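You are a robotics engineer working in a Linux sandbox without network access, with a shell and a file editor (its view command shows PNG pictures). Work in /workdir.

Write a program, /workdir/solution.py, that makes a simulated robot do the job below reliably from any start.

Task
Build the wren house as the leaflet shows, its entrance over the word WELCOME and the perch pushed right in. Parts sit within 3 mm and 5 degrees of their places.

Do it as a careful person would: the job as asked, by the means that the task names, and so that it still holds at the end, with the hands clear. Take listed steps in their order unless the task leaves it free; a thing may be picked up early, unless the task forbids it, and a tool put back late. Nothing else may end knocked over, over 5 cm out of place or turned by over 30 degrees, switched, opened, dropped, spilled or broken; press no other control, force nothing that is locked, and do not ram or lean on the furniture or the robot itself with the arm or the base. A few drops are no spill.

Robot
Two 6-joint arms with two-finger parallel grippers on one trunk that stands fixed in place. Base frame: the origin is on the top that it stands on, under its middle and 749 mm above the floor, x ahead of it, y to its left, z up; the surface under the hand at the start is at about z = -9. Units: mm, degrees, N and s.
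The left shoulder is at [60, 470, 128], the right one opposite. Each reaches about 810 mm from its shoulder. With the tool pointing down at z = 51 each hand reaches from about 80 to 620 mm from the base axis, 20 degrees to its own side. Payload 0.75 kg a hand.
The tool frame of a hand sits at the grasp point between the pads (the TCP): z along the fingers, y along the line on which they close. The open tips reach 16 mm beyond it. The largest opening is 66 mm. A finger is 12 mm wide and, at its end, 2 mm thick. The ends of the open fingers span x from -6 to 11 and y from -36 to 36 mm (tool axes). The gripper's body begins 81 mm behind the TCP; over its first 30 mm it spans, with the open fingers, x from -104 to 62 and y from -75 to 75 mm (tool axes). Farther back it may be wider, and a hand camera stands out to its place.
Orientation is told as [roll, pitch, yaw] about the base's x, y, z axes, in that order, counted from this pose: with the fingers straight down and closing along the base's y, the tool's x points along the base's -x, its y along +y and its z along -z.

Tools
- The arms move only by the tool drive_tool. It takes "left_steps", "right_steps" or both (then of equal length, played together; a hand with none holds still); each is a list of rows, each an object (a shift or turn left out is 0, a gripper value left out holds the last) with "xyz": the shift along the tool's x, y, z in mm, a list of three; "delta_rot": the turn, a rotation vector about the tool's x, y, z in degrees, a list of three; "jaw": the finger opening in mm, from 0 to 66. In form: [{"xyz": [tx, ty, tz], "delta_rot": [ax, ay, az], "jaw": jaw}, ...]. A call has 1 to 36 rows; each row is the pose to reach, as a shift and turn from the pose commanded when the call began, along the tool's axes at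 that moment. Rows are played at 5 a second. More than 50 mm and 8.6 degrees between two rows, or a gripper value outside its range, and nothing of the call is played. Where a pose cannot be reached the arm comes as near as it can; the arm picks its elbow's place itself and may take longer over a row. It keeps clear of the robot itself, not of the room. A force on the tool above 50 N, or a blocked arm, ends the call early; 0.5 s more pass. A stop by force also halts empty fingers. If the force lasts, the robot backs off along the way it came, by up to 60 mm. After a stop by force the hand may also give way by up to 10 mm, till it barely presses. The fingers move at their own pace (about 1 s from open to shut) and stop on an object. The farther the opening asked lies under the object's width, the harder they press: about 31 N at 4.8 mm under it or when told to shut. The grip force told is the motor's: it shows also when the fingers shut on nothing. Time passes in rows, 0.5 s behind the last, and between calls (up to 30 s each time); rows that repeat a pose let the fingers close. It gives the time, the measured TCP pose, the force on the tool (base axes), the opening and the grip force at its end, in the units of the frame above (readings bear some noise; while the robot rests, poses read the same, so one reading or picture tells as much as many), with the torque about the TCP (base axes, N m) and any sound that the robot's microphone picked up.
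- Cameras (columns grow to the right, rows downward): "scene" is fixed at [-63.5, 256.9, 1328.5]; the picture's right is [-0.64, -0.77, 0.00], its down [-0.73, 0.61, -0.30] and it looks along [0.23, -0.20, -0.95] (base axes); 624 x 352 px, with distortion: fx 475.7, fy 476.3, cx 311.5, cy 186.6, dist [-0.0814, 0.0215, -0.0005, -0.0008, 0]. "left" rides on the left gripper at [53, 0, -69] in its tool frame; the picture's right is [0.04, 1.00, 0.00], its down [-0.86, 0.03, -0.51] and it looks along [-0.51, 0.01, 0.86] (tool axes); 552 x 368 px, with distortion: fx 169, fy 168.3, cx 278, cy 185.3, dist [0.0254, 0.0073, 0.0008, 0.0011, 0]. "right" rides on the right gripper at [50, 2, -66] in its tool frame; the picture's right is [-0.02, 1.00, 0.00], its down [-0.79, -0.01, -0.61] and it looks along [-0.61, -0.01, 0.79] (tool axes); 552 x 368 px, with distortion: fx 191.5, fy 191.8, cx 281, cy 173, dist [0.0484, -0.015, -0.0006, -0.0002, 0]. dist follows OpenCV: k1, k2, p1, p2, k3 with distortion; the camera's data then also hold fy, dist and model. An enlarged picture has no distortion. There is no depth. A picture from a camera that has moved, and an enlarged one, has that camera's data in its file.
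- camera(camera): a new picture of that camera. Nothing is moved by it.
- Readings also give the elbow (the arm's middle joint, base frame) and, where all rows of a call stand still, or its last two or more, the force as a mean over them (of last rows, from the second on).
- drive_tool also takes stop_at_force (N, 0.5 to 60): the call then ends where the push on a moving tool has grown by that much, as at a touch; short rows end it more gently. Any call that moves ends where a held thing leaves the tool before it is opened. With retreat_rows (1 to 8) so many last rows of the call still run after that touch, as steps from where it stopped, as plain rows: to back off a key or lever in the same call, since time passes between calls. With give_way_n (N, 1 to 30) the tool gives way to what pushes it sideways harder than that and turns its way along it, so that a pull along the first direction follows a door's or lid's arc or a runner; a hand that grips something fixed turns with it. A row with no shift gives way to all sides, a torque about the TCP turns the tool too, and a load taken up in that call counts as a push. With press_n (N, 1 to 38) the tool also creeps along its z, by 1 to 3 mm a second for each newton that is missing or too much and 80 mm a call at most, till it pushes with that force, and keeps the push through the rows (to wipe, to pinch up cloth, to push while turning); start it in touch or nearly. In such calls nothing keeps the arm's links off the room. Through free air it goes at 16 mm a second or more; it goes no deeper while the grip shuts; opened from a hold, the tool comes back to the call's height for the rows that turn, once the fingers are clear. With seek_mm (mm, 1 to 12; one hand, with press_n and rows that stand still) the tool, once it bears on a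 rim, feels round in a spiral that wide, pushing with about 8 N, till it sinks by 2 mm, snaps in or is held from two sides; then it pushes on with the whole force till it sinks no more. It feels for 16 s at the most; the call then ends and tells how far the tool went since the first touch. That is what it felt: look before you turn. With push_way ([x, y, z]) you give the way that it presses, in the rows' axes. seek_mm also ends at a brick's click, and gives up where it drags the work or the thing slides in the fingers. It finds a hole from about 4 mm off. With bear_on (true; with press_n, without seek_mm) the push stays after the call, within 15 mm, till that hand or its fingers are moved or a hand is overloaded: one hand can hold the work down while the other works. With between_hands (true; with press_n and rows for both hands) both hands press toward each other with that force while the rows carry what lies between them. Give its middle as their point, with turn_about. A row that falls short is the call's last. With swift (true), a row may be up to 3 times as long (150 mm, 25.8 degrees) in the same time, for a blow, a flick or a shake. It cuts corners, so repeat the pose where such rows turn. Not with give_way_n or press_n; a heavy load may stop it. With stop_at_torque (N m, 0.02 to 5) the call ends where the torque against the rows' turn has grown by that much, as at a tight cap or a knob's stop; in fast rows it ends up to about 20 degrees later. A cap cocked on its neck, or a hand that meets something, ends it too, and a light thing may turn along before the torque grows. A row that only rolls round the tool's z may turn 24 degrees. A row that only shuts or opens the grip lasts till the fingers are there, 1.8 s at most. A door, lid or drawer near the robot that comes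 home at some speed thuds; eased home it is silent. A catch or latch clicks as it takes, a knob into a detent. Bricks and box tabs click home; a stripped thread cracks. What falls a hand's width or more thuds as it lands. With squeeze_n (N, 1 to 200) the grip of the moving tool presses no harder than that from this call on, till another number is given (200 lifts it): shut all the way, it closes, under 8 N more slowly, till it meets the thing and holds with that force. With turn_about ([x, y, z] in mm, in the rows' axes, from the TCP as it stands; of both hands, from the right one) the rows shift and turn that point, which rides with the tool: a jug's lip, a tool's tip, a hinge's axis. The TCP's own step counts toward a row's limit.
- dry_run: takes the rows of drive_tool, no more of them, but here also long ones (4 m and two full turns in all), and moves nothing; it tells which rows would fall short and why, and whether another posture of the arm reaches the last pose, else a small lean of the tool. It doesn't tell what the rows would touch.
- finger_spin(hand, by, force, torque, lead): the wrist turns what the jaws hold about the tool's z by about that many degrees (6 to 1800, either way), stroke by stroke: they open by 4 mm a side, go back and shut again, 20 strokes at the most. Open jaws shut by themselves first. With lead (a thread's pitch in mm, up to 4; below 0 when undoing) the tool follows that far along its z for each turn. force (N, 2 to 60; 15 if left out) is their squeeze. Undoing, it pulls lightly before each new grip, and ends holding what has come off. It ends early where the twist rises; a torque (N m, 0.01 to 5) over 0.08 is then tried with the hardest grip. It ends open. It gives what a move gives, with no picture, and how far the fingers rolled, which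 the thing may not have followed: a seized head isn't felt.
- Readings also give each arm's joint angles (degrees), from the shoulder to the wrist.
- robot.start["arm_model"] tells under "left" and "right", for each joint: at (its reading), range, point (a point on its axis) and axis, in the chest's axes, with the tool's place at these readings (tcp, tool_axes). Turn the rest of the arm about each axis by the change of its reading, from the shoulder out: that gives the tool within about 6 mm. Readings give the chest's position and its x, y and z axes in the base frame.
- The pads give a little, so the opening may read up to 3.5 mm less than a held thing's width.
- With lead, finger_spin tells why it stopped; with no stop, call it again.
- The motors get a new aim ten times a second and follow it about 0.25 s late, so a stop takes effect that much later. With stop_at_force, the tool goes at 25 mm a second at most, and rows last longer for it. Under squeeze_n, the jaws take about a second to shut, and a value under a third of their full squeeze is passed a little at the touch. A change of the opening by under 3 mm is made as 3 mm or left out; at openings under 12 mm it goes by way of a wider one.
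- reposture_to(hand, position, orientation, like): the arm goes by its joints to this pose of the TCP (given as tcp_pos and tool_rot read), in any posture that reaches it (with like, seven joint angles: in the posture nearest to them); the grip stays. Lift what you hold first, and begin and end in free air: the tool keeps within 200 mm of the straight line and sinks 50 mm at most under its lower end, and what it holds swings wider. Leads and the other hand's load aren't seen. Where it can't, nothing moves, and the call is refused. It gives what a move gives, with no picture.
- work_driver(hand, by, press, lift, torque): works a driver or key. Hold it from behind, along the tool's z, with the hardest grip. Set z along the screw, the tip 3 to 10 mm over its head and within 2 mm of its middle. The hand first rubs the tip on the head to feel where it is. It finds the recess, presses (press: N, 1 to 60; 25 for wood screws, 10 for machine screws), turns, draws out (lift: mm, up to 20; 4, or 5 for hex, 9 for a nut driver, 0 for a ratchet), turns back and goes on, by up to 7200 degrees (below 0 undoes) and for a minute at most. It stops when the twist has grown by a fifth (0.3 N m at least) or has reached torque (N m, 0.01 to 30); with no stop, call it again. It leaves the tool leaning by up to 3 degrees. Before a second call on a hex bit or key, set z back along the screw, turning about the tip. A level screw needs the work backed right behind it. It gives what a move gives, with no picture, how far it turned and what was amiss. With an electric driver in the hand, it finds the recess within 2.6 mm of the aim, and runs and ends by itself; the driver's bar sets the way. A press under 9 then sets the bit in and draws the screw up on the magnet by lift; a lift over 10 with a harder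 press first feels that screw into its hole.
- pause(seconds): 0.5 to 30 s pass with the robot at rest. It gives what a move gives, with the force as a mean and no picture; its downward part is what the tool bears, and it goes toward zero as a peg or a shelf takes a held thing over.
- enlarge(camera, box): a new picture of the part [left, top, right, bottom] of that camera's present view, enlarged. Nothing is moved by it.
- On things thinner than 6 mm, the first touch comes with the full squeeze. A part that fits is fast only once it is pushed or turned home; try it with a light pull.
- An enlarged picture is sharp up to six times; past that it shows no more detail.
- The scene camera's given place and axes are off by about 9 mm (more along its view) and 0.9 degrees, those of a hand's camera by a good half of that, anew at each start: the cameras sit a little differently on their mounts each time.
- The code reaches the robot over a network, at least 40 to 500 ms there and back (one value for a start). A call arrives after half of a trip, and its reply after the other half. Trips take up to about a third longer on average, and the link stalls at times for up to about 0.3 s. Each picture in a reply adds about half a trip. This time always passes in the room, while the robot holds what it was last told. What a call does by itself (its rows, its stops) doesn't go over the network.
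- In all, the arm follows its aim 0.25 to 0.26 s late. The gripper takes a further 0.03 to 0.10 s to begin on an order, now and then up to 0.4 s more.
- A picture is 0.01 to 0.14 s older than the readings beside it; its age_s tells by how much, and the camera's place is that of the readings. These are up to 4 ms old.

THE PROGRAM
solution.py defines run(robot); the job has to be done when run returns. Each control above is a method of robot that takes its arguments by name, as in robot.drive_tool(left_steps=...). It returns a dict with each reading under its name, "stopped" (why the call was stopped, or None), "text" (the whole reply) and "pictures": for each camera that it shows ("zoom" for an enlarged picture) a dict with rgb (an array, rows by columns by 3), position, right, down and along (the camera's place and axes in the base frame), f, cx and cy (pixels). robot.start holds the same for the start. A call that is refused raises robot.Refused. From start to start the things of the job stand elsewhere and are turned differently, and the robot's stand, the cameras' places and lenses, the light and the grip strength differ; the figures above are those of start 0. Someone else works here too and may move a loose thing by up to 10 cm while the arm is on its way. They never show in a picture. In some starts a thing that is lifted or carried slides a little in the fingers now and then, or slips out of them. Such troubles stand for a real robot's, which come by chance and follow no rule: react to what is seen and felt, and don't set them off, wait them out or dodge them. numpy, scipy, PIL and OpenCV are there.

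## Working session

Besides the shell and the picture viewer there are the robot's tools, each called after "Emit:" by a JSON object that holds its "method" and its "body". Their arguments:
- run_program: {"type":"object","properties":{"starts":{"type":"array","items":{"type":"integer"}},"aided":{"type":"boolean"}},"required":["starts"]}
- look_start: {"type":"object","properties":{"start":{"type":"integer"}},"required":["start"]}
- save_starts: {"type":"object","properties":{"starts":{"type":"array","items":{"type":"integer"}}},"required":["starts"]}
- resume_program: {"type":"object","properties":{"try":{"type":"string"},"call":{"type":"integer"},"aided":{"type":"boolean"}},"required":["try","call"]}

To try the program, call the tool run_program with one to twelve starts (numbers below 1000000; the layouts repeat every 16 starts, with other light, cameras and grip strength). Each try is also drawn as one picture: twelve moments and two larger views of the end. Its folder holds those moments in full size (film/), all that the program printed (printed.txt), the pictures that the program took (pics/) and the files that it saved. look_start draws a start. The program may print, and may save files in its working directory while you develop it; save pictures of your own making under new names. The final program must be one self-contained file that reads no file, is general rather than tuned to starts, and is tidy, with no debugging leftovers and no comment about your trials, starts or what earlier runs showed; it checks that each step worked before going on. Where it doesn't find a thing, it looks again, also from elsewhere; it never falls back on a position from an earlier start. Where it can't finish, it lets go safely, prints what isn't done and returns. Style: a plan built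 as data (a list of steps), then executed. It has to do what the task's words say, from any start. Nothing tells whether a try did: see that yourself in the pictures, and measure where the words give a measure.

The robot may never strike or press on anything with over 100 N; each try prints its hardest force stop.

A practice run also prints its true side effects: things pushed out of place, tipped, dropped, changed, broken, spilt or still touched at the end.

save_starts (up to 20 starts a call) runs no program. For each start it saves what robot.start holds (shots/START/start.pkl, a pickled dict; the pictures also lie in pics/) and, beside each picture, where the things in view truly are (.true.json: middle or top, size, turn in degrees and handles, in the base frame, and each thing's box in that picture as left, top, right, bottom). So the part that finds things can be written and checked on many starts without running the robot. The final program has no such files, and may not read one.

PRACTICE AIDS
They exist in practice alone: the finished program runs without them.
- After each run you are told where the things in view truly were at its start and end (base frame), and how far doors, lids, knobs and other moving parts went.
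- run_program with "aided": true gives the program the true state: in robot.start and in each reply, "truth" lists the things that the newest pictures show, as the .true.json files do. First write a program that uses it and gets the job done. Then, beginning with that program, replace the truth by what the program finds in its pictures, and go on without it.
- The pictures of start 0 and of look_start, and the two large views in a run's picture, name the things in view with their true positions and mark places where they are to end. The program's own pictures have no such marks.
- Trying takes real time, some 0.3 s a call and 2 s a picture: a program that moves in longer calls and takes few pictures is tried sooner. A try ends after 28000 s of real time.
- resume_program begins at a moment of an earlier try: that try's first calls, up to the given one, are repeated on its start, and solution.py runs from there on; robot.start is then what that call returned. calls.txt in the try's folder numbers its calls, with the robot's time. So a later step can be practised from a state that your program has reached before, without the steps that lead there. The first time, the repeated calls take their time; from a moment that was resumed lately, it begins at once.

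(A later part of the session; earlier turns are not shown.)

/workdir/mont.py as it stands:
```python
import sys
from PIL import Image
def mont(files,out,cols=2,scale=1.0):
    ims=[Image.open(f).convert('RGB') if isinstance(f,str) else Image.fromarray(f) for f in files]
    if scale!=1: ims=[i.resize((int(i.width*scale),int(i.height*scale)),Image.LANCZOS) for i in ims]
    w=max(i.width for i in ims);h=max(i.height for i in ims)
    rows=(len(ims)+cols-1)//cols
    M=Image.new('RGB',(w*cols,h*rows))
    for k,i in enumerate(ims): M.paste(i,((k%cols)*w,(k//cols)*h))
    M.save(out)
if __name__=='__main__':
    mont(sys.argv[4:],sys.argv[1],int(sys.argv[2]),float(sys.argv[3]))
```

```bash
cd /workdir && cat src/h_job.py
```

```text
# ---------------------------------------------------------------- the plan

@dataclass(eq=False)
class Seat:
    """Where a part goes, and how. Lengths are those of the kit at its nominal size."""
    kind: str
    place: np.ndarray                   # its pose when home, in the floor's frame
    hosts: tuple                        # the parts that take it, besides the floor
    lips: list                          # the points of it that go in first
    knobs: list                         # where to press to get each of these home
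    way: tuple = ((16, 0), (7.5, 0))    # its stations on the way in: how far before home, and how far aside
    short: float = 0.                   # it is let go this far before home, where the fingers would be in the way
    tilt: float = 0.                    # and it is held turned by this much about its own y till then
    opening: float = 20.                # by how much the fingers open to leave it
    leeway: float = 0.55                # how exactly it has to be lined up
    sense: int = -1                     # which way along its own z it goes in
    tight: bool = False                 # it takes a firm push, with the other hand behind the house


Step = namedtuple("Step", "title action seat")


def gable_seat(kind, end):
    return Seat(kind, shift(y=MIDDLE + end * HALF_SPAN) @ turn(z=90 + 90 * end), (), [(-30, 0, 0), (30, 0, 0)],
                [(0, 0, 112)] * 2, ((18, 0), (9.5, 0)))


def board_seat(side, height):
    """It comes down between the roof pegs, which centre it, and then goes against the grooves' higher, inner walls."""
    way = tuple((z - height, aside) for z, aside in ((100, 4), (88.7, 4), (88.7, -1.3), (82, -1.6)))
    return Seat("board", shift(54 * side, MIDDLE, height) @ turn(z=-90 * side), GABLES, [(-51, 0, 0), (51, 0, 0)],
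                [(-20, 0, 40), (20, 0, 40)], way, 0 if height else 10)


def slat_seat(side, distance):
    upper = distance == UPPER_PEG
    return Seat("slat", shift(y=MIDDLE) @ on_slope(side, distance), GABLES, [(0, -HALF_SPAN, 0), (0, HALF_SPAN, 0)],
                [(0, -38, 9), (0, 38, 9)], short=9 * upper, tilt=-9 * side * upper, opening=5 if upper else 7)


BEAM_SEAT = Seat("beam", shift(0, MIDDLE, 107) @ turn(z=90), GABLES, [(-56.5, 0, 5), (56.5, 0, 5)],
                 [(-45, 0, 30), (45, 0, 30)], ((19, -0.2), (7, -0.2), (1, -0.2)), leeway=0.4)
POT_SEAT = Seat("pot", shift(0, MIDDLE, 137), ("beam",), [(0, 0, 0)], [(0, 9, 36)])
PERCH_SEAT = Seat("perch", shift(0, MIDDLE - HALF_SPAN - 8, PERCH_HEIGHT) @ turn(x=-90), ("entrance gable",),
                  [(0, 0, TENON)], [(0, 0, -42)], ((19, 0), (11, 0)), leeway=0.5, sense=1, tight=True)

PLAN = [
    Step("find the parts", "survey", None),
    Step("lay the floor within reach of both hands", "lay_floor", None),
    Step("plain gable onto the back pegs", "fit", gable_seat("plain gable", 1)),
    Step("entrance gable onto the pegs over WELCOME", "fit", gable_seat("entrance gable", -1)),
    Step("first lower side board", "fit", board_seat(1, 0)),
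    Step("second lower side board", "fit", board_seat(-1, 0)),
    Step("first upper side board", "fit", board_seat(-1, 40)),
    Step("second upper side board", "fit", board_seat(1, 40)),
    Step("ridge beam", "fit", BEAM_SEAT),
    Step("first lower roof slat", "fit", slat_seat(1, LOWER_PEG)),
    Step("second lower roof slat", "fit", slat_seat(-1, LOWER_PEG)),
    Step("first upper roof slat", "fit", slat_seat(-1, UPPER_PEG)),
    Step("second upper roof slat", "fit", slat_seat(1, UPPER_PEG)),
    Step("chimney pot", "fit", POT_SEAT),
    Step("perch, pushed right in", "fit", PERCH_SEAT),
    Step("look the house over", "inspect", None),
]

# The turns about its middle that leave a part the same.
HALF_TURNS, ANY_TURN = [rot(), rot(z=180), rot(x=180), rot(y=180)], [rot(z=angle) for angle in range(0, 360, 30)]
TWINS = {"board": HALF_TURNS, "slat": HALF_TURNS, "beam": HALF_TURNS[:2], "pot": ANY_TURN, "perch": ANY_TURN}

# How a part is held: spots for the fingertips with their prices, the axes across and into it, its thickness
# there, and the tool's leans (best first).
Hold = namedtuple("Hold", "spots across down thickness leans")
LEANS = (0, 10, -10, 20, -20, 30, -30, 40, -40)
HOLDS = {**dict.fromkeys(GABLES, Hold({(0, 0, 80): 0, (0, 0, 96): 4}, (0, 1, 0), (0, 0, -1), 16, LEANS)),
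         "board": Hold({(x, 0, 27): abs(x) / 11 for x in (0, 9, -9, 18, -18)}, (0, 1, 0), (0, 0, -1), 10, LEANS),
         "beam": Hold({(0, 0, 15): 0}, (0, 1, 0), (0, 0, -1), 14, LEANS),
         "slat": Hold({(0, y, z): abs(y) / 15 + z + 1.5 for y in (0, 12, -12) for z in (-1.5, 0.3, 2.8)}, (1, 0, 0), (0, 0, -1), 40, LEANS),
         "pot": Hold({(0, 0, 16): 0}, (0, 1, 0), (0, 0, -1), 23, (*LEANS, 55, -55, 70, -70, 85, -85)),
         "perch": Hold({(0, 1, -26): 0}, (1, 0, 0), (0, 1, 0), 12, (45, -45, 35, -35, 55, -55, 15, -15))}
# One that has fallen on a face is taken by a peg or by its edges, and handed over.
PEG_HOLDS = [Hold({tuple(apply(T, (0, 4 * face, 7))): 0}, T[:3, 0], T[:3, :3] @ unit((0, face, -0.3)), 2 * PEG_RADIUS, LEANS[:3])
             for T in (on_slope(1, UPPER_PEG), on_slope(-1, UPPER_PEG)) for face in (1, -1)]
EDGE_HOLDS = {**dict.fromkeys(GABLES, PEG_HOLDS),
              "board": [Hold({(36, 3.3, 20): 0, (36, 1, 20): 2}, (0, 0, 1), (0, 1, 0), 40, LEANS)],
              "beam": [Hold({(x, 5, 15): 0 for x in (36, -36)}, (0, 0, 1), (0, 1, 0), 30, LEANS)]}
Grasp = namedtuple("Grasp", "cost pilot part grip thickness jaw twin seat_twin", defaults=[None] * 5)
LEVEL_LEANS = (27, -27, 35, -35, 45, -45)      # for a level push close over the work top


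def raised(tool, by):
    """A tool pose shifted as nearly upward as the pads allow."""
    return moved(tool, by * unit(UP - tool[2, 1] * tool[:3, 1]))


def edgewise(kind, grip):
    return kind in EDGE_HOLDS and abs(grip[1, 1]) < 0.7


def tip_touches(leans):
    """Tool poses that touch the origin from behind with the leading corner of the fingertips."""
    return [turn(y=lean) @ pose(-FINGERTIP + (4.8 * np.sign(lean), 0, 0)) for lean in leans]


# Views of the first survey for the left hand: the spot looked at, the slant of the view and the roll about it.
SURVEY = [((300, 250), (0.3, -0.1), 20), ((420, 260), (0, -0.35), 90), ((430, 260), (-0.25, 0), 165),
          ((290, 260), (-0.3, -0.2), 130), ((430, 260), (0.5, 0), -10), ((370, 260), (0, 0.35), -85),
          ((230, 60), (0.1, -0.3), -20), ((380, 0), (0.45, -0.3), 30), ((370, 0), (0, -0.45), 100)]
SURVEY_BOX = (138, 20, 414, 204)
HOUSE_HEIGHT = 215.     # with room to spare
SPARE = 16.             # by how much the fingers open to leave a part
HARDEST_PUSH = 30.
HOPELESS = 60.          # the price from which on a pose isn't tried


class Builder:
    """Carries out the steps of the plan."""

    def __init__(self, robot):
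        self.world = World(robot)
        self.left, self.right = self.pilots = [Pilot(self.world, hand) for hand in self.world.hands]
        self.floor = self.free_ground = self.seat = self.backer = None
        self.origins, self.fitted, self.lost, self.shunned, self.reckoned, self.tours = {}, {}, [], [], [], 0

    def other(self, pilot):
        return self.right if pilot is self.left else self.left

    def sized(self, T):
        return pose(T[:3, 3] * self.world.scale(), T[:3, :3])

    def house(self):
        return [part.solid() for part in (self.floor, *self.fitted.values())]

    def twins(self, kind):
        middle = SHAPES[kind].middle * self.world.scale()
        return [pose(middle, R) @ pose(-middle) for R in TWINS.get(kind, [rot()])]

    # ---- finding things

    def park(self, pilot):
        pilot.travel(hand_pose((290, 500 * pilot.arm.sign, 230), (0, 0, -70 * pilot.arm.sign)))

    def park_both(self):
        for pilot in sorted(self.pilots, key=lambda pilot: len(pilot.load())):
            with suppress(Trouble, self.world.robot.Refused):
                self.stand_down()
                self.park(pilot)

    def tour(self):
        """Pictures of the whole work top, each time from somewhat other places."""
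        pictures, change = [], 35 * bool(self.tours) * rot(z=137.5 * self.tours)[0]
        self.tours += 1
        self.park(self.right)
        for pilot in self.pilots:
            mirror = np.array([1, pilot.arm.sign, 1])
            for spot, slant, roll in SURVEY:
                with suppress(Trouble):
                    pilot.travel(pilot.viewpoint(mirror * (change + (*spot, 20)), mirror * (*slant, -1), 300, roll * pilot.arm.sign))
                    pictures += [pilot.picture(), pilot.picture(box=SURVEY_BOX)]
            self.park(pilot)
        return pictures

    def survey(self, _):
        world, pictures = self.world, self.tour()
        if not world.parts:
            calibrate(world.belief, pictures[::2])
            for hand in world.hands:
                hand.cast = colour_cast([picture for picture in pictures[::2] if picture.hand is hand])
        missing = take_stock(world, pictures)
        if missing:
            raise Trouble("not found: " + ", ".join(missing))
        tell_gables_apart(world, pictures)
        self.floor = next(part for part in world.parts if part.kind == "floor")
        world.table = self.floor.pose()[2, 3] - FLOOR_THICKNESS * world.scale()
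        chart = Chart(pictures)
        world.fixtures += leaflet(chart, self.floor.pose()[:3, 3], world.table)
        self.free_ground = free_ground(chart, world.parts, world.table)
        self.origins = {part: part.pose() for part in world.parts}

    def look(self, pilots, points, doubts):
        """Takes a picture of some points with each pilot and follows the doubted parts in them."""
        return self.world.track([pilot.picture(None if pilot is self.backer else points) for pilot in pilots], doubts)

    def check(self, pilots, part, doubt=1.):
        """Looks at a part, with all that it bears, and tells whether it shows."""
        points = np.vstack([member.solid().outward(member.shape.hull) for member in part.family()])
        return self.look(pilots, points, {part: doubt})[part] > (0.35 if part.shape.paint == YELLOW else 0.45)

    def make_sure(self, pilots, part, doubt, tolerance):
        """Sees that a part on the work top is still about where it is believed."""
        before = part.pose()
        if not self.check(pilots, part, doubt):
            self.lost.append(part)
        if self.lost or sum(apart(before, part.pose())) > tolerance:
            raise Trouble(f"the {part.kind} isn't where it was")

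    def station(self, pilot, target, directions, distances, avoid=()):
        """Brings a camera to the first of these views that it can take with room to spare."""
        obstacles = pilot.obstacles() + list(avoid)
        for direction, distance in product(directions, distances):
            poses = [pilot.viewpoint(target, direction, distance, roll) for roll in range(0, 360, 20)]
            for T in sorted(poses, key=lambda T: pilot.length(pilot.arm.q, pilot.hand.joints_for(T))):
                q = pilot.hand.joints_for(T)
                if pilot.arm.room(q) > 4 and pilot.clearance(q, obstacles) >= pilot.MARGIN:
                    return pilot.travel(T)
        raise Trouble(f"the {pilot.arm.side} hand finds no place to look from")

    def look_round(self, pilot, spot, slants, distance):
        pictures = []
        for slant in slants:
            with suppress(Trouble):
                self.station(pilot, spot, [(*slant, -1)], (distance, distance + 50))
                pictures += [pilot.picture(), pilot.picture(box=SURVEY_BOX)]
        return pictures

    def refind(self, part):
        """Looks for a part that isn't where it was believed: first nearby, then everywhere."""
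        spot = np.r_[part.solid().middle[:2], 20]
        self.stand_down()
        for pilot in self.pilots:
            pilot.rise(self.world.table + HOUSE_HEIGHT)
        pilot = min(self.pilots, key=lambda pilot: (len(pilot.load()), -spot[1] * pilot.arm.sign))
        self.park(self.other(pilot))
        pictures = self.look_round(pilot, spot, [(0.35, 0), (0, 0.35), (-0.35, 0), (0, -0.35)], 290)
        for everywhere in (False, True):
            pictures += self.tour() if everywhere else []
            if pictures and (find_house if part.family()[1:] else find_again)(self.world, pictures, part):
                if part.kind in GABLES:
                    tell_gables_apart(self.world, pictures)
                return
        raise Trouble(f"the {part.kind} is lost")

    # ---- taking things

    def grips(self, holds):
        """Tool poses on a part, each with its price and the part's thickness there."""
        for hold in holds:
            for (spot, price), lean, flip in product(hold.spots.items(), hold.leans, (1, -1)):
                across = flip * np.array(hold.across)
                tips = self.sized(pose(spot, np.c_[np.cross(across, hold.down), across, hold.down])) @ turn(y=lean)
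                yield 0.1 * abs(abs(lean) - hold.leans[0]) + price, tips @ pose(-FINGERTIP), hold.thickness * self.world.scale()

    def awkwardness(self, pilot, tools, jaw, obstacles):
        """A price for joints near their limits and for tight places, at these tool poses."""
        joints = [pilot.hand.joints_for(T) for T in tools]
        room = min(map(pilot.arm.room, joints))
        if room < 0:
            return np.inf
        solids = [pilot.hand.solids(q, jaw) for q in joints]
        fingers = min(least_gap(s[:2], obstacles, 8.) for s in solids)
        body = min(least_gap(s[2:], obstacles, 16.) for s in solids)
        body = min([body] + [s[2].lowest() - self.world.table - RACK_HEIGHT for s in solids])
        strain = 0.25 * max(16 - room, 0) + 0.07 * max(60 - min(q[2] for q in joints), 0)
        return strain + 3 * max(2.5 - fingers, 0) + 0.3 * (8 - fingers) + 0.15 * (16 - body + max(8 - body, 0) ** 2)

    def grasps(self, pilot, parts, seat, direct):
        """Ways for a hand to take one of the parts (if direct, also into the seat), with their prices."""
        def at_seat(grip):
            if not direct:
                return 8 if edgewise(seat.kind, grip) else 60 * (1 + (RESTS[seat.kind][0] @ grip[:3, 2])[2]) ** 2
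            tools = [self.goal(seat, back) @ grip for back in (seat.short + 1, seat.way[0][0] / 2 + seat.short, seat.way[0][0] + 21)]
            camera_up, _, rise = tools[0][2, :3]
            stance = 10 + 10 * rise + seat.tight * (25 * (rise < -0.9) - 1.5 * camera_up)
            return self.awkwardness(pilot, tools, thickness + 5, house) + stance if rise < 0 else np.inf

        def at_rest(part, tool, jaw):
            ground = min(part.solid().lowest(), self.world.table + TRAY_HEIGHT)
            scrape = ground + 0.5 - Solid(FINGERS[1], tool).lowest()
            failed = sum(sum(apart(tool, T)) < 12 for T in self.shunned)
            return self.awkwardness(pilot, [raised(tool, up) for up in (0, 25, 60)], jaw, around[part]) + 5 * max(scrape, 0) + 6 * failed
< truncated lines 272-539 >
...o(part, seat) > back + 2.5 and self.slant(part, seat) < 2.5 and abs(lips[:, :2]).max() < 1.5:
                pilot.press(tool(max(self.to_go(part, seat) - 5, seat.short - 1), aside), axes, 1)
                self.watch(part, seat, 0.5, 2.)
            if self.to_go(part, seat) > back + 2.5 or self.slant(part, seat) > 3.5 or lips[:, 1].max() > aside + 3.5:
                return False
        return True

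    def pinch(self, pilot, part, seat):
        """Both hands press toward each other, harder whenever the part stands still, till it is home or the fingers slip."""
        def tip():
            return apply(arm.fk(arm.q), FINGERTIP)

        def hold():
            return apply(pilot.hand.pose(), FINGERTIP) - apply(part.pose(), knob)

        def across(vector):
            return np.linalg.norm(np.cross(vector, axis))

        arm, backer, axis = pilot.arm, self.backer.arm, seat.sense * self.goal(seat)[:3, 2]
        line, stand, knob = arm.fk(arm.q), backer.q, np.array(seat.knobs[0]) * self.world.scale()
        way = np.clip(np.linalg.solve(arm.jacobian(arm.q, tip()), np.r_[axis, 0, 0, 0]) / 0.03, -1, 1)
        force, most, first_hold, moving = 4., HARDEST_PUSH, hold(), True
        arm.trim = backer.trim = 0.
        for _ in range(40):
            before, stray, slip = self.to_go(part, seat), tip() - apply(line, FINGERTIP), hold() - first_hold
            force += 2.5 * (not moving and across(stray) < 4)
            line = moved(line, axis * (axis @ stray))
            on_rim = before > TENON - 0.7 and force > 12 and (slip @ axis > 4 or np.linalg.norm(self.lips(part, seat)[:, :2]) > 1.7)
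            if force > most or on_rim or slip @ axis > 14 or across(slip) > 7 or across(stray) > 12:
                break
            backer.lean(stand, -force * axis)
            arm.lean(arm.ik(line), force * axis, way)
            self.watch(part, seat, 1., 1., [pilot])
            if not pilot.load():
                off = apply(self.goal(seat, self.to_go(part, seat)), knob) - apply(part.pose(), knob)
                line = moved(line, tip() + off.clip(-5, 5) - apply(line, FINGERTIP))
            if self.to_go(part, seat) < 0.7:
                most = min(most, force + 2.5)
            moving = before - self.to_go(part, seat) >= 1
        for share in (0.35, 0.5, 1.):
            arm.relax(share)
            backer.relax(share)

    def draw_out(self, pilot, part, seat):
        lips = self.lips(part, seat)
        if abs(lips[:, :2]).max() < 25:
            way = max(seat.way[0][0] + 8 - lips[:, 2].min(), 0)
            pilot.slide(moved(pilot.hand.pose(), -seat.sense * self.goal(seat)[:3, 2] * way))

    def insert(self, pilot, part, seat):
        """Takes a held part into its seat."""
        first, aside = seat.way[0]
        self.post_watcher(pilot, seat, [self.goal(seat, back) @ inv(part.local()) for back in (0, first + 21)])
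        self.make_sure([self.other(pilot)], self.floor, 1, 12)
        pilot.travel(self.goal(seat, first + 18, aside) @ inv(part.local()), 30)
        self.watch(part, seat, 1.)
        offset = np.zeros(3)
        for tries in range(8):
            pilot.slide(self.goal(seat, first + 6, aside) @ inv(part.local()), 6)
            self.watch(part, seat, 0.3, 1. + bool(tries))
            if seat.tight:
                self.back_up(self.other(pilot))
                self.watch(part, seat, 0.1, 2.)
                if self.to_go(part, seat) < TENON + 2:      # the house has come along, so it does sit in its hole
                    return self.pinch(pilot, part, seat)
            if self.enter(pilot, part, seat, [(back, min(wide, 1) if tries % 2 else wide) for back, wide in seat.way], offset):
                break
            sunk = -self.lips(part, seat)[:, 2] @ (seat.lips - np.mean(seat.lips, 0))
            offset = 0.4 * seat.leeway * np.sqrt(tries) * rot(z=137.5 * tries)[1] + (seat.kind == "board") * np.clip(sunk / 200, -0.6, 0.6)
            self.draw_out(pilot, part, seat)
        else:
            raise Trouble(f"the {part.kind} won't go in")
        for effort in range(3):
            if seat.tight or self.to_go(part, seat) < seat.short * 1.3 + 1.2 or self.slant(part, seat) > 10:
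                break
            pilot.press(self.goal(seat, seat.short - 1 if seat.short else -1 - 2 * effort) @ inv(part.local()), self.goal(seat)[:3, :3], effort)
            self.watch(part, seat, 0.5, 2.)

    def settle(self, part, seat, back):
        """Believes a part in its seat, about so far before home."""
        part.put(self.floor, inv(self.floor.pose()) @ self.goal(seat, back), SEATED + back * np.array([0, 0, 1.3, 0.4, 0.4, 0]),
                 self.sized(seat.place))

    def let_go(self, pilot, part, seat):
        pilot.arm.relax()
        pilot.arm.grip(pilot.arm.width + seat.opening)
        self.settle(part, seat, max(self.to_go(part, seat), 0) / (1 if seat.tight else 3))
        self.fitted[seat] = part
        pilot.slide(moved(pilot.hand.pose(), -seat.sense * self.goal(seat)[:3, 2] * 40))
        self.appraise(pilot, part, seat)

    def appraise(self, pilot, part, seat):
        """Looks from two sides at a part that a hand has just left."""
        if self.backer:
            self.watch(part, seat, 0.3, 3.)
            self.post_watcher(pilot, seat, [])
        self.watch(part, seat, 0.3, 3.)

    def tamp(self, part, seat, effort):
        """Presses with shut fingers on the end of a part that isn't home."""
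        knob = self.sized(pose(seat.knobs[self.lips(part, seat)[:, 2].argmax()], rot(x=90 - 90 * seat.sense)))
        pilots = [pilot for pilot in self.pilots if pilot is not self.backer]
        pilot, tool = self.poke(pilots, self.goal(seat) @ knob, tip_touches(LEVEL_LEANS[1::2] if seat.tight else LEANS[:5]), 0, [part])
        back = -seat.sense * self.goal(seat)[:3, 2]
        start = moved(tool, back * (self.to_go(part, seat) + 30))
        if seat.tight:
            self.back_up(self.other(pilot))
        else:
            self.post_watcher(pilot, seat, [tool, start])
        pilot.travel(start)
        pilot.arm.grip(0)
        pilot.slide(moved(tool, back * (self.to_go(part, seat) + 2 + 8 * seat.tight)), 6)
        if seat.tight:
            touch = inv(self.goal(seat) @ knob) @ tool
            for gap in (5, 3):
                self.watch(part, seat, 0.3, 2.)
                T = pose(apply(part.pose(), knob[:3, 3]), (self.goal(seat) @ knob)[:3, :3]) @ touch
                pilot.approach(moved(T, back * gap), FINGERTIP, back, 0.8)
            pilot.advance(moved(T, -back * 2), FINGERTIP, -back)
            self.pinch(pilot, part, seat)
        else:
            pilot.press(moved(tool, -back * (1 + 2 * effort)), self.goal(seat)[:3, :3], effort)
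        pilot.slide(start)
        pilot.arm.grip(10 if seat.tight else 40)
        self.settle(part, seat, max(self.to_go(part, seat), 0) / 2)
        self.appraise(pilot, part, seat)

    def drive_home(self, seat):
        """Sees to it that a part that has been let go sits right down; one that won't counts as loose again."""
        part = self.fitted[seat]
        for effort in range(3):
            if self.to_go(part, seat) < (1 if seat.tight else 1.3) or abs(self.lips(part, seat)[:, :2]).max() > 4:
                break
            self.tamp(part, seat, effort)
        if self.to_go(part, seat) > 2 or abs(self.lips(part, seat)[:, :2]).max() > 4:
            raise Trouble(f"the {part.kind} won't go home")

    def hold_out(self, pilot, part):
        """Holds a part upright in the air, where the other hand can take it from above."""
        def cost(site):
            tool, taker = site @ inv(part.local()), self.other(pilot)
            giving = self.awkwardness(pilot, [tool, tool @ shift(z=-50)], pilot.arm.width, obstacles) + 10 * max(tool[2, 2], 0)
            if giving > HOPELESS or least_gap([Solid(part.shape, site, self.world.scale())], obstacles, 30.) < 30:
                return np.inf
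            around = obstacles + pilot.hand.solids(pilot.hand.joints_for(tool), pilot.arm.width)[2:]
            taking = min(self.awkwardness(taker, [raised(site @ grip, up) for up in (0, 70)], 40, around) for grip in grips)
            return giving + taking + pilot.length(pilot.arm.q, pilot.hand.joints_for(tool)) / 200

        obstacles, grips = pilot.obstacles(other_arm=False), [grip for _, grip, _ in self.grips([HOLDS[part.kind]])][:2]
        places = product((220, 300, 380), range(-120, 121, 60), (70, 130, 190), range(0, 360, 30), self.twins(part.kind)[::2])
        site = min((shift(x, y, z) @ turn(z=angle) @ twin for x, y, z, angle, twin in places), key=cost)
        if cost(site) > HOPELESS:
            raise Trouble(f"the {part.kind} can't be handed over")
        self.stand_down()
        self.park(self.other(pilot))
        pilot.travel(site @ inv(part.local()), 20)
        self.check([pilot], part)

    def fetch(self, seat):
        """The hand that holds the part for a seat, and the part. One that lies awkwardly is first brought somewhere better."""
        def better(site):
            probe.kind = seat.kind
            probe.put(None, site, RESTING)
            return self.choose(seat, True, [probe]).cost < min(grasp.cost - 10, 20)

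        for pilot in self.pilots:
            if pilot.load():
                return pilot, pilot.load()[0]
        self.seat, probe = None, self.world.probe
        if not self.fitted:
            self.lay_floor(None)
        grasp, parts = self.choose(seat), None
        for _ in range(2):
            interim = self.choose(seat, False, parts) if grasp.cost > 22 else grasp
            if interim.cost >= grasp.cost - 16:
                break
            pilot, part = self.pick(interim)
            if edgewise(part.kind, interim.grip):
                self.hold_out(pilot, part)
            else:
                self.set_down(pilot, part, better)
            grasp, parts = self.choose(seat, True, [part]), [part]
            if not part.bearer:
                break
        self.seat = seat
        return self.pick(grasp)

    def fit(self, seat):
        if seat not in self.fitted:
            pilot, part = self.fetch(seat)
            self.insert(pilot, part, seat)
            self.let_go(pilot, part, seat)
        self.drive_home(seat)
        self.seat = None

    def look_over(self, doubts, slant):
        """Looks at the house with both hands, from across its corners."""
        self.stand_down()
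        for pilot in self.pilots:
            directions = [(slant * k, -pilot.arm.sign, z) for z in (-0.6, -1.2) for k in (1, 0.7, 0.4, 0)] @ self.floor.pose()[:3, :3].T
            self.station(pilot, apply(self.floor.pose(), (0, MIDDLE, 70)), directions, (270, 320))
            if pilot.arm.width < 60:
                pilot.arm.grip(66)
        return self.look(self.pilots, apply(self.floor.pose(), box(-85, 85, -100, 100, -10, 165)), doubts)

    def inspect(self, _):
        for step in PLAN:
            if step.seat and step.seat not in self.fitted:
                self.fit(step.seat)
        views = [self.look_over({self.floor: 3}, slant) for slant in (0.7, -0.7)]
        for seat, part in self.fitted.items():
            if part.kind != "board" and max(shown[part] for shown in views) < 0.5:
                self.seat = None if part.kind in GABLES else seat
                raise Trouble(f"the {part.kind} doesn't show in its place")
            if self.to_go(part, seat) > 2 and part.kind not in WALLS:
                self.drive_home(seat)
            middle = pose(part.shape.middle)
            mm, degrees = apart(part.pose() @ middle, self.floor.pose() @ self.sized(seat.place) @ middle)
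            if mm > 3 or degrees > 5:
                raise Trouble(f"the {part.kind} sits {mm:.1f} mm and {degrees:.1f} degrees off")

    # ---- when something has gone wrong

    def reckon(self, part, seat):
        """Finds out what has become of a part that was let go, or fell, near its seat."""
        self.settle(part, seat, 4)
        shows = self.look_over({self.floor: 3, part: 1}, -0.7 * np.sign(seat.place[0, 3] + 0.1))[part] > 0.55
        stuck = seat in self.reckoned and self.to_go(part, seat) > 2 and not seat.tight
        self.reckoned.append(seat)
        if not shows or stuck or abs(self.lips(part, seat)[:, :2]).max() > 2.5:
            del self.fitted[seat]
            part.put(None, part.pose(), GRIPPED, pose(part.solid().middle))
            if not shows:
                self.lost.append(part)
                raise Trouble(f"the {part.kind} fell")

    def give_up_hold(self, pilot, part, seat):
        """Opens a hand whose part has slipped out, or has gone far enough into its seat to stay there."""
        if seat and abs(self.lips(part, seat)[:, :2]).max() < 25:
            self.settle(part, seat, 4)
            self.fitted[seat] = part
        else:
            part.put(None, moved(part.pose(), UP * (self.world.table - part.solid().lowest())), RESTING)
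            self.lost.append(part)
        pilot.release(seat.opening if seat else SPARE, 40)

    def recover(self, afresh):
        """Finds again what has left the fingers or its place. A held part is put down if the step is to begin afresh."""
        seat = self.seat
        for pilot in self.pilots:
            for part in pilot.load():
                afresh = afresh or edgewise(part.kind, part.local())
                pilot.arm.grip(0)
                if pilot.arm.width < 2.5 or seat and seat.tight and np.linalg.norm(self.lips(part, seat)) < TENON - 1.5:
                    self.give_up_hold(pilot, part, seat)
                elif seat:
                    self.draw_out(pilot, part, seat)
        while self.lost:
            if self.lost[-1].bearer is None:
                self.refind(self.lost[-1])
            self.lost.pop()
        if seat in self.fitted:
            self.reckon(self.fitted[seat], seat)
        if afresh or not seat:
            self.empty_hands()
        self.park_both()

    def empty_hands(self):
        for pilot in self.pilots:
            for part in pilot.load():
                self.set_down(pilot, part)

    def carry_out(self, step):
        """Does a step, trying again after trouble; tells what stood in the way if it can't be done."""
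        for tries in range(10):
            try:
                if tries:
                    self.recover(afresh=tries % 2 == 0)
                return getattr(self, step.action)(step.seat)
            except (Trouble, self.world.robot.Refused) as trouble:
                obstacle = str(trouble)
        return obstacle

    def withdraw(self):
        with suppress(Trouble, self.world.robot.Refused):
            self.empty_hands()
        self.park_both()


def run(robot):
    builder = Builder(robot)
    for done, step in enumerate(PLAN):
        obstacle = builder.carry_out(step)
        if obstacle:
            print(f"Stopped: {obstacle}. Not done: " + "; ".join(step.title for step in PLAN[done:]))
            break
    builder.withdraw()
```

```bash
cd /workdir && sed -n 270,545p src/h_job.py
```

```text
            failed = sum(sum(apart(tool, T)) < 12 for T in self.shunned)
            return self.awkwardness(pilot, [raised(tool, up) for up in (0, 25, 60)], jaw, around[part]) + 5 * max(scrape, 0) + 6 * failed

        house, twins, best = pilot.obstacles(parts, other_arm=False), self.twins(seat.kind), np.inf
        around = {part: pilot.obstacles([part], other_arm=bool(part.bearer)) for part in parts}
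        holds = [HOLDS[seat.kind]] + ([] if direct else EDGE_HOLDS.get(seat.kind, []))
        for cost, grip, thickness in sorted(self.grips(holds), key=lambda g: g[0]):
            if cost > best:
                return
            fitting, seat_twin = min(((at_seat(twin @ grip), twin) for twin in twins), key=lambda f: f[0])
            for part, twin, spare in product(parts, twins, (20, 12, 7)):
                tool = part.pose() @ twin @ grip
                if abs(tool[2, 1]) < (0.27 if part.kind in ROUND else 0.7) and tool[2, 2] < -0.5 and cost + fitting + 20 / spare < best:
                    total = cost + fitting + 20 / spare + at_rest(part, tool, thickness + spare)
                    best = min(best, total)
                    yield Grasp(total, pilot, part, twin @ grip, thickness, thickness + spare, twin, seat_twin)

    def choose(self, seat, direct=True, parts=None):
        """The best grasp on one of the parts. If none are given, any loose one of the kind will do, but one at the house goes first."""
        parts = parts or [part for part in self.world.parts if part.kind == seat.kind and part.bearer is None]
        parts = [part for part in parts if least_gap([part.solid()], self.house(), 10.) < 10] or parts
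        grasps = [grasp for pilot in self.pilots if pilot.hand is not parts[0].bearer for grasp in self.grasps(pilot, parts, seat, direct)]
        return min(grasps, key=lambda grasp: grasp.cost, default=Grasp(np.inf, None, parts[0]))

    def pick(self, grasp):
        """Takes a part, lifts it and sees how it sits in the fingers."""
        pilot, part = grasp.pilot, grasp.part
        if grasp.cost >= HOPELESS:
            self.lost.append(part)
            raise Trouble(f"no hand can get at the {part.kind} as it lies")
        self.take(grasp)
        part.put(pilot.hand, part.local() @ grasp.twin @ inv(grasp.seat_twin), GRIPPED, pose(FINGERTIP))
        pilot.slide(raised(pilot.hand.pose(), 45))
        self.check([pilot], part, 0.5)
        return pilot, part

    def take(self, grasp):
        """Shuts a hand on a part, having seen at each stage that it is still there. If the other hand has it, that one lets go."""
        _, pilot, part, grip, thickness, jaw, *_ = grasp
        other = self.other(pilot)
        if not other.load() and least_gap(pilot.hand.solids(pilot.joints(raised(part.pose() @ grip, 40)), jaw), other.solids(), 50.) < 50:
            self.stand_down()
            self.park(other)
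        self.shunned.append(part.pose() @ grip)
        over = max(27, APEX * self.world.scale() - apply(grip, FINGERTIP)[2]) if part.kind in GABLES else 27
        pilot.travel(raised(part.pose() @ grip, over + 28))
        pilot.arm.grip(max(jaw, 40))
        self.make_sure([pilot], part, 4, 15)
        pilot.arm.grip(jaw)
        pilot.slide(raised(part.pose() @ grip, over))
        self.make_sure([pilot], part, 1, 10)
        tool = part.pose() @ grip
        back = unit(delta(tool, raised(tool, 1))[:3])
        pilot.approach(raised(tool, over), FINGERTIP, back, 0.3 + (jaw - thickness) / 25)
        pilot.advance(tool, FINGERTIP, -back, 3)
        self.make_sure([pilot], part, 1, 4)
        pilot.arm.relax()
        pilot.arm.grip(0)
        if not -4 < pilot.arm.width - thickness < 2.5:
            self.lost.append(part)
            pilot.arm.grip(jaw)
            pilot.slide(raised(pilot.hand.pose(), 60))
            raise Trouble(f"the fingers missed the {part.kind}")
        self.shunned.pop()
        giver, held = part.bearer, inv(pilot.hand.pose()) @ part.pose()
        error = delta(pose(FINGERTIP), held @ grip @ pose(FINGERTIP)) * (1, 0, 1, 0, 1, 0)
        part.put(pilot.hand, nudge(pose(FINGERTIP), error) @ pose(-FINGERTIP) @ inv(grip), GRIPPED, pose(FINGERTIP))
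        if giver:
            other.release(9, 50)
        for neighbour in self.world.parts:
            if neighbour.bearer is None:
                neighbour.loosen(2 * NUDGED)

    # ---- setting things down

    def elbow_room(self, part, T):
        """How far a part that lay at T would be from the racks and whatever else was on the work top at first."""
        cells = ((apply(T, part.shape.skin * self.world.scale()) - PLAN_CORNER)[:, :2] / Chart.STEP).astype(int)
        return self.free_ground[tuple(np.clip(cells, 0, np.array(self.free_ground.shape) - 1).T)].min()

    def lower(self, pilot, part, site):
        """Carries a part to a pose on the work top and lets go of it there."""
        pilot.travel(moved(site @ inv(part.local()), UP * 35), 20)
        self.check(self.pilots, part)
        pilot.slide(site @ inv(part.local()), 6)
        pilot.advance(moved(site @ inv(part.local()), -UP), FINGERTIP, -UP)
        pilot.arm.relax()
        pilot.arm.grip(pilot.arm.width + SPARE)
        part.put(None, site, RESTING)
        pilot.slide(raised(pilot.hand.pose(), 60))
        self.make_sure(self.pilots, part, 1, 40)

    def sites(self, part):
        """Poses to put a part down at, with their prices: where its like lay at first, and free spots of the work top."""
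        if part.kind not in WALLS:
            yield from ((0, T) for other, T in self.origins.items() if other.kind == part.kind)
        rests = RESTS[part.kind][1:] if edgewise(part.kind, part.local()) else RESTS[part.kind][:1]
        for x, y, angle, rest in product(range(130, 480, 30), range(-390, 391, 30), range(0, 360, 30), rests):
            solid = Solid(part.shape, pose((x, y, 0), rot(z=angle) @ rest), self.world.scale())
            site = moved(solid.T, UP * (self.world.table - solid.lowest()))
            if self.elbow_room(part, site) > 6:
                yield 2 + abs(x - 280) / 50, site

    def set_down(self, pilot, part, suits=lambda site: True):
        """Puts a held part on a free spot, if possible one that suits."""
        def price(option):
            base, site, tool = option
            gap = least_gap([Solid(part.shape, site, self.world.scale())], obstacles, 25.)
            if gap < 6:
                return np.inf
            return base + (25 - gap) / 5 + self.awkwardness(pilot, [tool, raised(tool, 50)], pilot.arm.width + SPARE, obstacles)

        obstacles, options, tried = pilot.obstacles(other_arm=False), [], []
        for (base, site), twin in product(self.sites(part), self.twins(part.kind)):
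            tool = site @ twin @ inv(part.local())
            if tool[2, 2] < -0.5 and abs(tool[2, 1]) < 0.27:
                options.append((base + pilot.length(pilot.arm.q, pilot.hand.joints_for(tool)) / 200, site @ twin, tool))
        for cost, site in sorted(((price(option), option[1]) for option in options), key=lambda priced: priced[0]):
            if cost < (12 if tried else HOPELESS) and all(sum(apart(site, other)) > 70 for other in tried):
                tried.append(site)
                if suits(site):
                    tried = [site]
                    break
        if not tried:
            raise Trouble(f"there is no room to put the {part.kind} down")
        self.stand_down()
        self.park(self.other(pilot))
        self.lower(pilot, part, tried[0])

    def floor_site(self):
        """A free place to build at: the left hand has to reach the entrance's pegs, and the right one to pass the trunk."""
        def cost(site):
            x, y, angle = site
            room = self.elbow_room(self.floor, shift(x, y) @ turn(z=angle))
            cramped = max(1.7 * angle - y - 42, 0) + max(232 - x + 0.4 * y - 1.8 * angle, 0)
            return 0.15 * abs(x - 255) + 0.1 * abs(y) + 0.2 * abs(angle) + cramped - 0.6 * min(room, 20) - 3 * min(room, 10)

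        x, y, angle = min(product(range(215, 340, 10), range(-90, 91, 5), range(-9, 10, 3)), key=cost)
        return shift(x, y, self.world.table + FLOOR_THICKNESS * self.world.scale()) @ turn(z=angle)

    def clear_site(self, site):
        """Takes loose parts off the place to build at."""
        def clear(T):
            return least_gap([Solid(part.shape, T, self.world.scale())], [lot], 2.) > 1

        lot = Solid(self.floor.shape, site, 1.25 * self.world.scale())
        for part in self.world.parts:
            if part is not self.floor and part.on_work_top() and not clear(part.pose()):
                seat = next(step.seat for step in PLAN if step.seat and step.seat.kind == part.kind)
                self.set_down(*self.pick(self.choose(seat, False, [part])), lambda T: apart(T, site)[0] > 190 and clear(T))

    def peg_grasps(self, site):
        for pilot, (x, y), flip in product(self.pilots, FLOOR_PEGS, (1, -1)):
            across = flip * unit((x, y, 0))
            grip = self.sized(pose((x, y, 1.5), np.c_[np.cross(across, -UP), across, -UP])) @ pose(-FINGERTIP)
            tools = [moved(T @ grip, UP * up) for T in (self.floor.pose(), site) for up in (0, 60)]
            cost = self.awkwardness(pilot, tools, 24, pilot.obstacles([self.floor], other_arm=False)) + 0.2 * np.hypot(x, y)
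            cost += pilot.length(pilot.hand.joints_for(tools[0]), pilot.hand.joints_for(tools[2])) / 200
            yield Grasp(cost, pilot, self.floor, grip, 2 * PEG_RADIUS, 24)

    def lay_floor(self, _):
        floor, site = self.floor, self.floor_site()
        for _ in range(3):
            if (np.array(apart(floor.pose(), site)) < (12, 6)).all() and floor.pose()[2, 2] > 0.9997:
                return
            self.clear_site(site)
            grasp = min(self.peg_grasps(site), key=lambda grasp: grasp.cost)
            pilot, watcher = grasp.pilot, self.other(grasp.pilot)
            self.station(watcher, site[:3, 3], [(0, -watcher.arm.sign, -0.8)], (330, 380))
            self.take(grasp)
            pilot.slide(moved(pilot.hand.pose(), UP * 40))
            self.check(self.pilots, floor)
            self.lower(pilot, floor, site)
        raise Trouble("the floor didn't come to lie where it should")

    # ---- fitting parts

    def goal(self, seat, back=0., aside=0.):
        """A part's pose so far before home; it follows the play of the parts that take it."""
        T = self.floor.pose() @ self.sized(seat.place @ shift(z=-seat.sense * back))
        hosts = [(part.pose(), self.floor.pose() @ self.sized(s.place)) for s, part in self.fitted.items() if s.kind in seat.hosts]
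        if hosts:
            lips = apply(T, np.array(seat.lips) * self.world.scale())
            nearest = [min(hosts, key=lambda host: np.linalg.norm(host[0][:3, 3] - lip)) for lip in lips]
            there = np.array([apply(seen @ inv(meant), lip) for (seen, meant), lip in zip(nearest, lips)])
            spin = np.degrees(np.cross(unit(lips[-1] - lips[0]), unit(there[-1] - there[0])))
            T = nudge(T, np.r_[(there - lips).mean(0), spin])
        return T @ shift(y=aside) @ turn(y=seat.tilt * (back > 5))

    def lips(self, part, seat):
        """Where the points that go in first are against home, in the seat's axes; z counts backward."""
        points = np.array(seat.lips) * self.world.scale()
        return (apply(inv(self.goal(seat)) @ part.pose(), points) - points) * (1, 1, -seat.sense)

    def to_go(self, part, seat):
        return self.lips(part, seat)[:, 2].max() / self.world.scale()

    def slant(self, part, seat):
        return np.ptp(self.lips(part, seat)[:, 2])

    def watch(self, part, seat, slip=0.3, shove=1., pilots=None):
        """Looks with both hands at a part and its seat."""
        mouth = apply(self.goal(seat, seat.way[1][0] + 4), np.array(seat.lips)[:, None] + box(-25, 25, -25, 25, -20, 20))
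        points = np.vstack([part.solid().outward(part.shape.hull), *mouth])
        shown = self.look(pilots or self.pilots, points, {self.floor: shove, part: slip})
        if shown[self.floor] < 0.45 and not self.backer:
            self.lost.append(self.floor)
            raise Trouble("the house doesn't show where it should")
        if shown[part] < 0.4:
            raise Trouble(f"the {part.kind} doesn't show where it should")

    def post_watcher(self, pilot, seat, tools):
        """Brings the other hand to where it sees the seat and is out of the way of the tool at these poses."""
        self.stand_down()
        watcher, side = self.other(pilot), np.sign(seat.place[0, 3] + 0.1)
        directions = [(-side * slant, -watcher.arm.sign, -0.5) for slant in (0.25, 0, -0.25)]
        if seat.tight:
            directions = [(x, y, z) for z in (-0.8, -1.3, -2) for y in (0.4, 0.2, 0) for x in (1, -1)] + directions
        self.station(watcher, apply(self.goal(seat, seat.way[1][0] + 4), np.mean(seat.lips, 0)), directions @ self.floor.pose()[:3, :3].T,
                     (230, 270, 320), [solid for T in tools for solid in pilot.hand.solids(pilot.joints(T), 40)])

    def poke(self, pilots, T, touches, jaw, but):
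        """The hand and tool pose that best touch T's origin in one of these ways, coming along its z."""
        def cost(option):
            pilot, tool = option
            tools = [moved(tool, -T[:3, 2] * back) for back in (0, 25)]
            return self.awkwardness(pilot, tools, jaw, obstacles) - 10 * tool[:3, 2] @ T[:3, 2] + 3 * tool[2, 2]

        obstacles = pilots[0].obstacles(but, other_arm=False)
        best = min(((pilot, T @ turn(z=roll) @ touch) for pilot in pilots for roll in range(0, 360, 30) for touch in touches), key=cost)
        if cost(best) > 20:
            raise Trouble("there is no room for the fingers")
        return best

    def back_up(self, backer):
        """Sets a hand's fingertips against the back of the house, opposite the perch."""
        wall = self.floor.pose() @ self.sized(shift(0, MIDDLE + HALF_SPAN + 8, PERCH_HEIGHT) @ turn(x=90))
        _, tool = self.poke([backer], wall @ shift(z=-3), tip_touches(LEVEL_LEANS), 50, [])
        self.stand_down()
        backer.travel(moved(tool, -wall[:3, 2] * 30))
        backer.arm.grip(50)
        backer.slide(tool, 4)
        self.backer = backer

    def stand_down(self):
        backer, self.backer = self.backer, None
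        if backer:
            backer.slide(moved(backer.hand.pose(), self.floor.pose()[:3, 1] * 35))

    def enter(self, pilot, part, seat, way, offset):
        """Lines a part up, with an offset, and takes it through the stations of a way; tells whether it went."""
        def tool(back, aside):
            return self.goal(seat, back, aside) @ pose(offset) @ inv(part.local())

        axes, lip = self.goal(seat)[:3, :3], apply(part.local(), np.mean(seat.lips, 0) * self.world.scale())
        for _ in range(4):
            before = pilot.arm.aim
            pilot.approach(tool(*way[0]), lip, -seat.sense * axes[:, 2], seat.leeway, axes[:, 1])
            if pilot.arm.aim is before:
                break
            self.watch(part, seat, 0.15)
        for (_, was), (back, aside) in zip(way, way[1:]):
            if aside != was:
                pilot.slide(tool(back, aside), 3)
            pilot.advance(tool(back + (aside != was), aside), lip, seat.sense * axes[:, 2])
            self.watch(part, seat, 0.5, 2.)
            lips = self.lips(part, seat)
            if seat.tight and abs(lips[:, :2]).max() < 1.5:
                self.pinch(pilot, part, seat)
            elif self.to_go(part, seat) > back + 2.5 and self.slant(part, seat) < 2.5 and abs(lips[:, :2]).max() < 1.5:
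                pilot.press(tool(max(self.to_go(part, seat) - 5, seat.short - 1), aside), axes, 1)
                self.watch(part, seat, 0.5, 2.)
            if self.to_go(part, seat) > back + 2.5 or self.slant(part, seat) > 3.5 or lips[:, 1].max() > aside + 3.5:
                return False
        return True
```

```bash
cd /workdir && W=190 ./l.sh 042_start173 12 | head -60; cat l.sh v.sh s.sh
```

```text
694 STEP 12 second upper roof slat real 1212 cpu 134
694 grasp right 10.0 jaw 62 tip [ 0.  12.5  0.3] z [ 0.  -0.3 -0.9] q [ 52.  43.  50.  39.  93. 149.]
698 #146 slat=0.95 @[433.3 -196.5 11.2 90.3]
701 #147 slat=0.97 @[433.6 -196.6 11.2 90.2]
709 #148 slat=0.95 @[434. -196.5 11.2 90. ]
711 grip 40.4
713 #149 slat=0.96 lips [120.1 -188. -5.7] [216.1 -304.5 62.3] ang [27.9 -27.2 -86.2] d[0.8 -0.5 0.1 1.1 0.3 -0.9]
716 #150 F.74 @[253.1 32.4 14.6 -0. ]
721 #151 F.73 slat=0.92  [-1.2 -3. 38.4] [2.4 -3.3 31.1] ang [-3.7 -9.8 -1.4] d[-0.3 -0.4 1.3 -0.1 -3.6 -0.2]
724 #152 F.71 slat=0.90  [2.3 -0. 22.2] [2.3 -0. 21.5] ang [-0.4 -8.7 0. ] d[-0.1 -0.4 1.1 -0. -3.4 -0.1]
730 #153 F.71 slat=0.87  [0.1 -0.7 16.3] [0.5 -0.7 15.6] ang [-0.3 -8.7 -0.2] d[-0.2 -0.3 1.3 0. -3.6 0. ]
736 #154 F.74 slat=0.80  [0.7 -0.7 16. ] [0.8 -0.7 15.7] ang [-0.1 -8.8 -0.1] d[-0.1 -0.4 0.6 0. -3.5 -0.1]
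746 #155 F.75 slat=0.85  [0.8 -0.1 15.9] [1. -0.1 15.4] ang [-0.2 -8.7 -0.1] d[-0. -0.4 0.9 0.1 -3.5 0. ]
752 #156 F.75 slat=0.85  [1.1 -0.2 15.5] [1.6 -0.2 15. ] ang [-0.2 -8.5 -0.2] d[0. -0.4 0.8 0.1 -3.5 0.1]
756 #157 F.75 slat=0.93  [0. 0.5 4.5] [0.3 0.5 4.7] ang [0.1 -8.7 -0.2] d[0.1 -0.3 0.9 0.1 -3.4 0. ]
761 #158 WWF.19 slat=0.42  [0.2 -2.4 8.8] [1.4 -4.1 29.2] ang [9.9 -6.3 -1.1] d[1.1 -3. 17.4 9.9 -6.2 -1.1]
761 TROUBLE the house doesn't show where it should
859 TROUBLE the floor is lost
955 TROUBLE the floor is lost
1007 TROUBLE a place is out of the left hand's reach
1047 TROUBLE the floor is lost
1144 TROUBLE the floor is lost
1241 TROUBLE the floor is lost
1287 SOUND heard: thud, thud
1288 SOUND heard: thud
1338 TROUBLE the floor is lost
1434 TROUBLE the floor is lost
1530 TROUBLE the floor is lost
1626 TROUBLE the floor is lost
1626 FAILED the floor is lost
#!/bin/bash
# l.sh run from_step [to_step]
sed -n "/STEP $2 /,/STEP ${3:-99} /p" /workdir/runs/$1/log.txt | sed 's/@\[[^]]*\] lips//; s/|[0-9]*s//; s/ see / #/; s/floor=0/F/' | cut -c1-${W:-130}
#!/bin/bash
# v.sh run cols scale n...
r=$1;c=$2;s=$3;shift 3;python3 /workdir/mont.py /workdir/pics/a.png $c $s $(for n in "$@";do printf "/workdir/runs/$r/v%03d.jpg " $n;done)
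#!/bin/bash
# s.sh run_prefix : compact events per start
for d in /workdir/runs/$1*; do python3 - $d <<'P'
import sys,re
out=[];last=None
for l in open(sys.argv[1]+'/log.txt'):
    w=l.split()
    if len(w)<2: continue
    k=w[1];s=None
    if k=='STEP': s='|'+w[2]
    elif k=='enter': s='X'
    elif k=='tamp': s='T'
    elif k=='urge': s='u'
    elif k=='see' and w[3].startswith('W'): s='w'
    elif k in('TROUBLE','STOPPED','SOUND','REFUSED','slow','DID','INJ'): s='['+' '.join(w[1:3] if k in('DID','INJ') else w[1:])[:60].replace('TROUBLE ','').replace('DID ','').replace('the ','')+']'
    elif k=='OFF': s=' OFF '+' '.join(a+b for a,b in zip(w[2::2],w[3::2]) if float(b.split('/')[0])>1.3 or float(b.split('/')[1])>1.5)
    if s and (s!=last or len(s)==1): out.append(s)
    last=s or last
print(sys.argv[1].split('start')[1]+':',re.sub(r'(\|\d+)+(?=\|)','',''.join(out)))
P
done
```

```bash
cd /workdir && ./v.sh 042_start173 1 1 157 158; cat dev/calls.py; grep -n "" runs/042_start173/calls.txt | awk -F'[ :]' '1' | grep -E " (75[0-9]|76[0-9]|77[0-5])\.[0-9]" | head -40 | cut -c1-200
```

```text
import pickle,sys,numpy as np
np.set_printoptions(suppress=True,precision=1,linewidth=200)
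f=open(f'/workdir/runs/{sys.argv[1]}/rec.pkl','rb');pickle.load(f);a,b=int(sys.argv[2]),int(sys.argv[3]);k=int(sys.argv[4]) if len(sys.argv)>4 else 0
while k<b:
    try: name,kw,r=pickle.load(f)
    except EOFError: break
    k+=1
    if k<a or name in('enlarge','camera'): continue
    side=kw.get('hand') or ('left' if 'left_steps' in kw else 'right')
    what=np.array(kw['position']) if name=='reposture_to' else f"{len(kw[side+'_steps'])}rows {np.array(kw[side+'_steps'][-1]['xyz'])}"
    print(k,round(r['t'],1),side[0],name[:3],what,'->',np.array(r[side+'_tcp_pos']),np.array(r[side+'_tool_rot']),'F',np.array(r[side+'_force']).round(),r[side+'_gripper_width'])
666:666 750.8 s drive_tool
667:667 753.3 s drive_tool
668:668 755.5 s drive_tool
669:669 755.5 s enlarge
670:670 757.4 s drive_tool
671:671 758.1 s reposture_to
672:672 758.2 s enlarge
673:673 763.6 s drive_tool
674:674 764.4 s reposture_to
675:675 764.5 s enlarge
676:676 764.5 s enlarge
677:677 768.1 s drive_tool
678:678 768.1 s enlarge
679:679 768.2 s enlarge
680:680 769.6 s reposture_to
681:681 770.4 s reposture_to
682:682 771.2 s reposture_to
683:683 772.0 s reposture_to
684:684 772.1 s enlarge
685:685 772.2 s enlarge
686:686 773.6 s reposture_to
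687:687 774.4 s reposture_to
688:688 774.4 s enlarge
689:689 774.5 s enlarge
```

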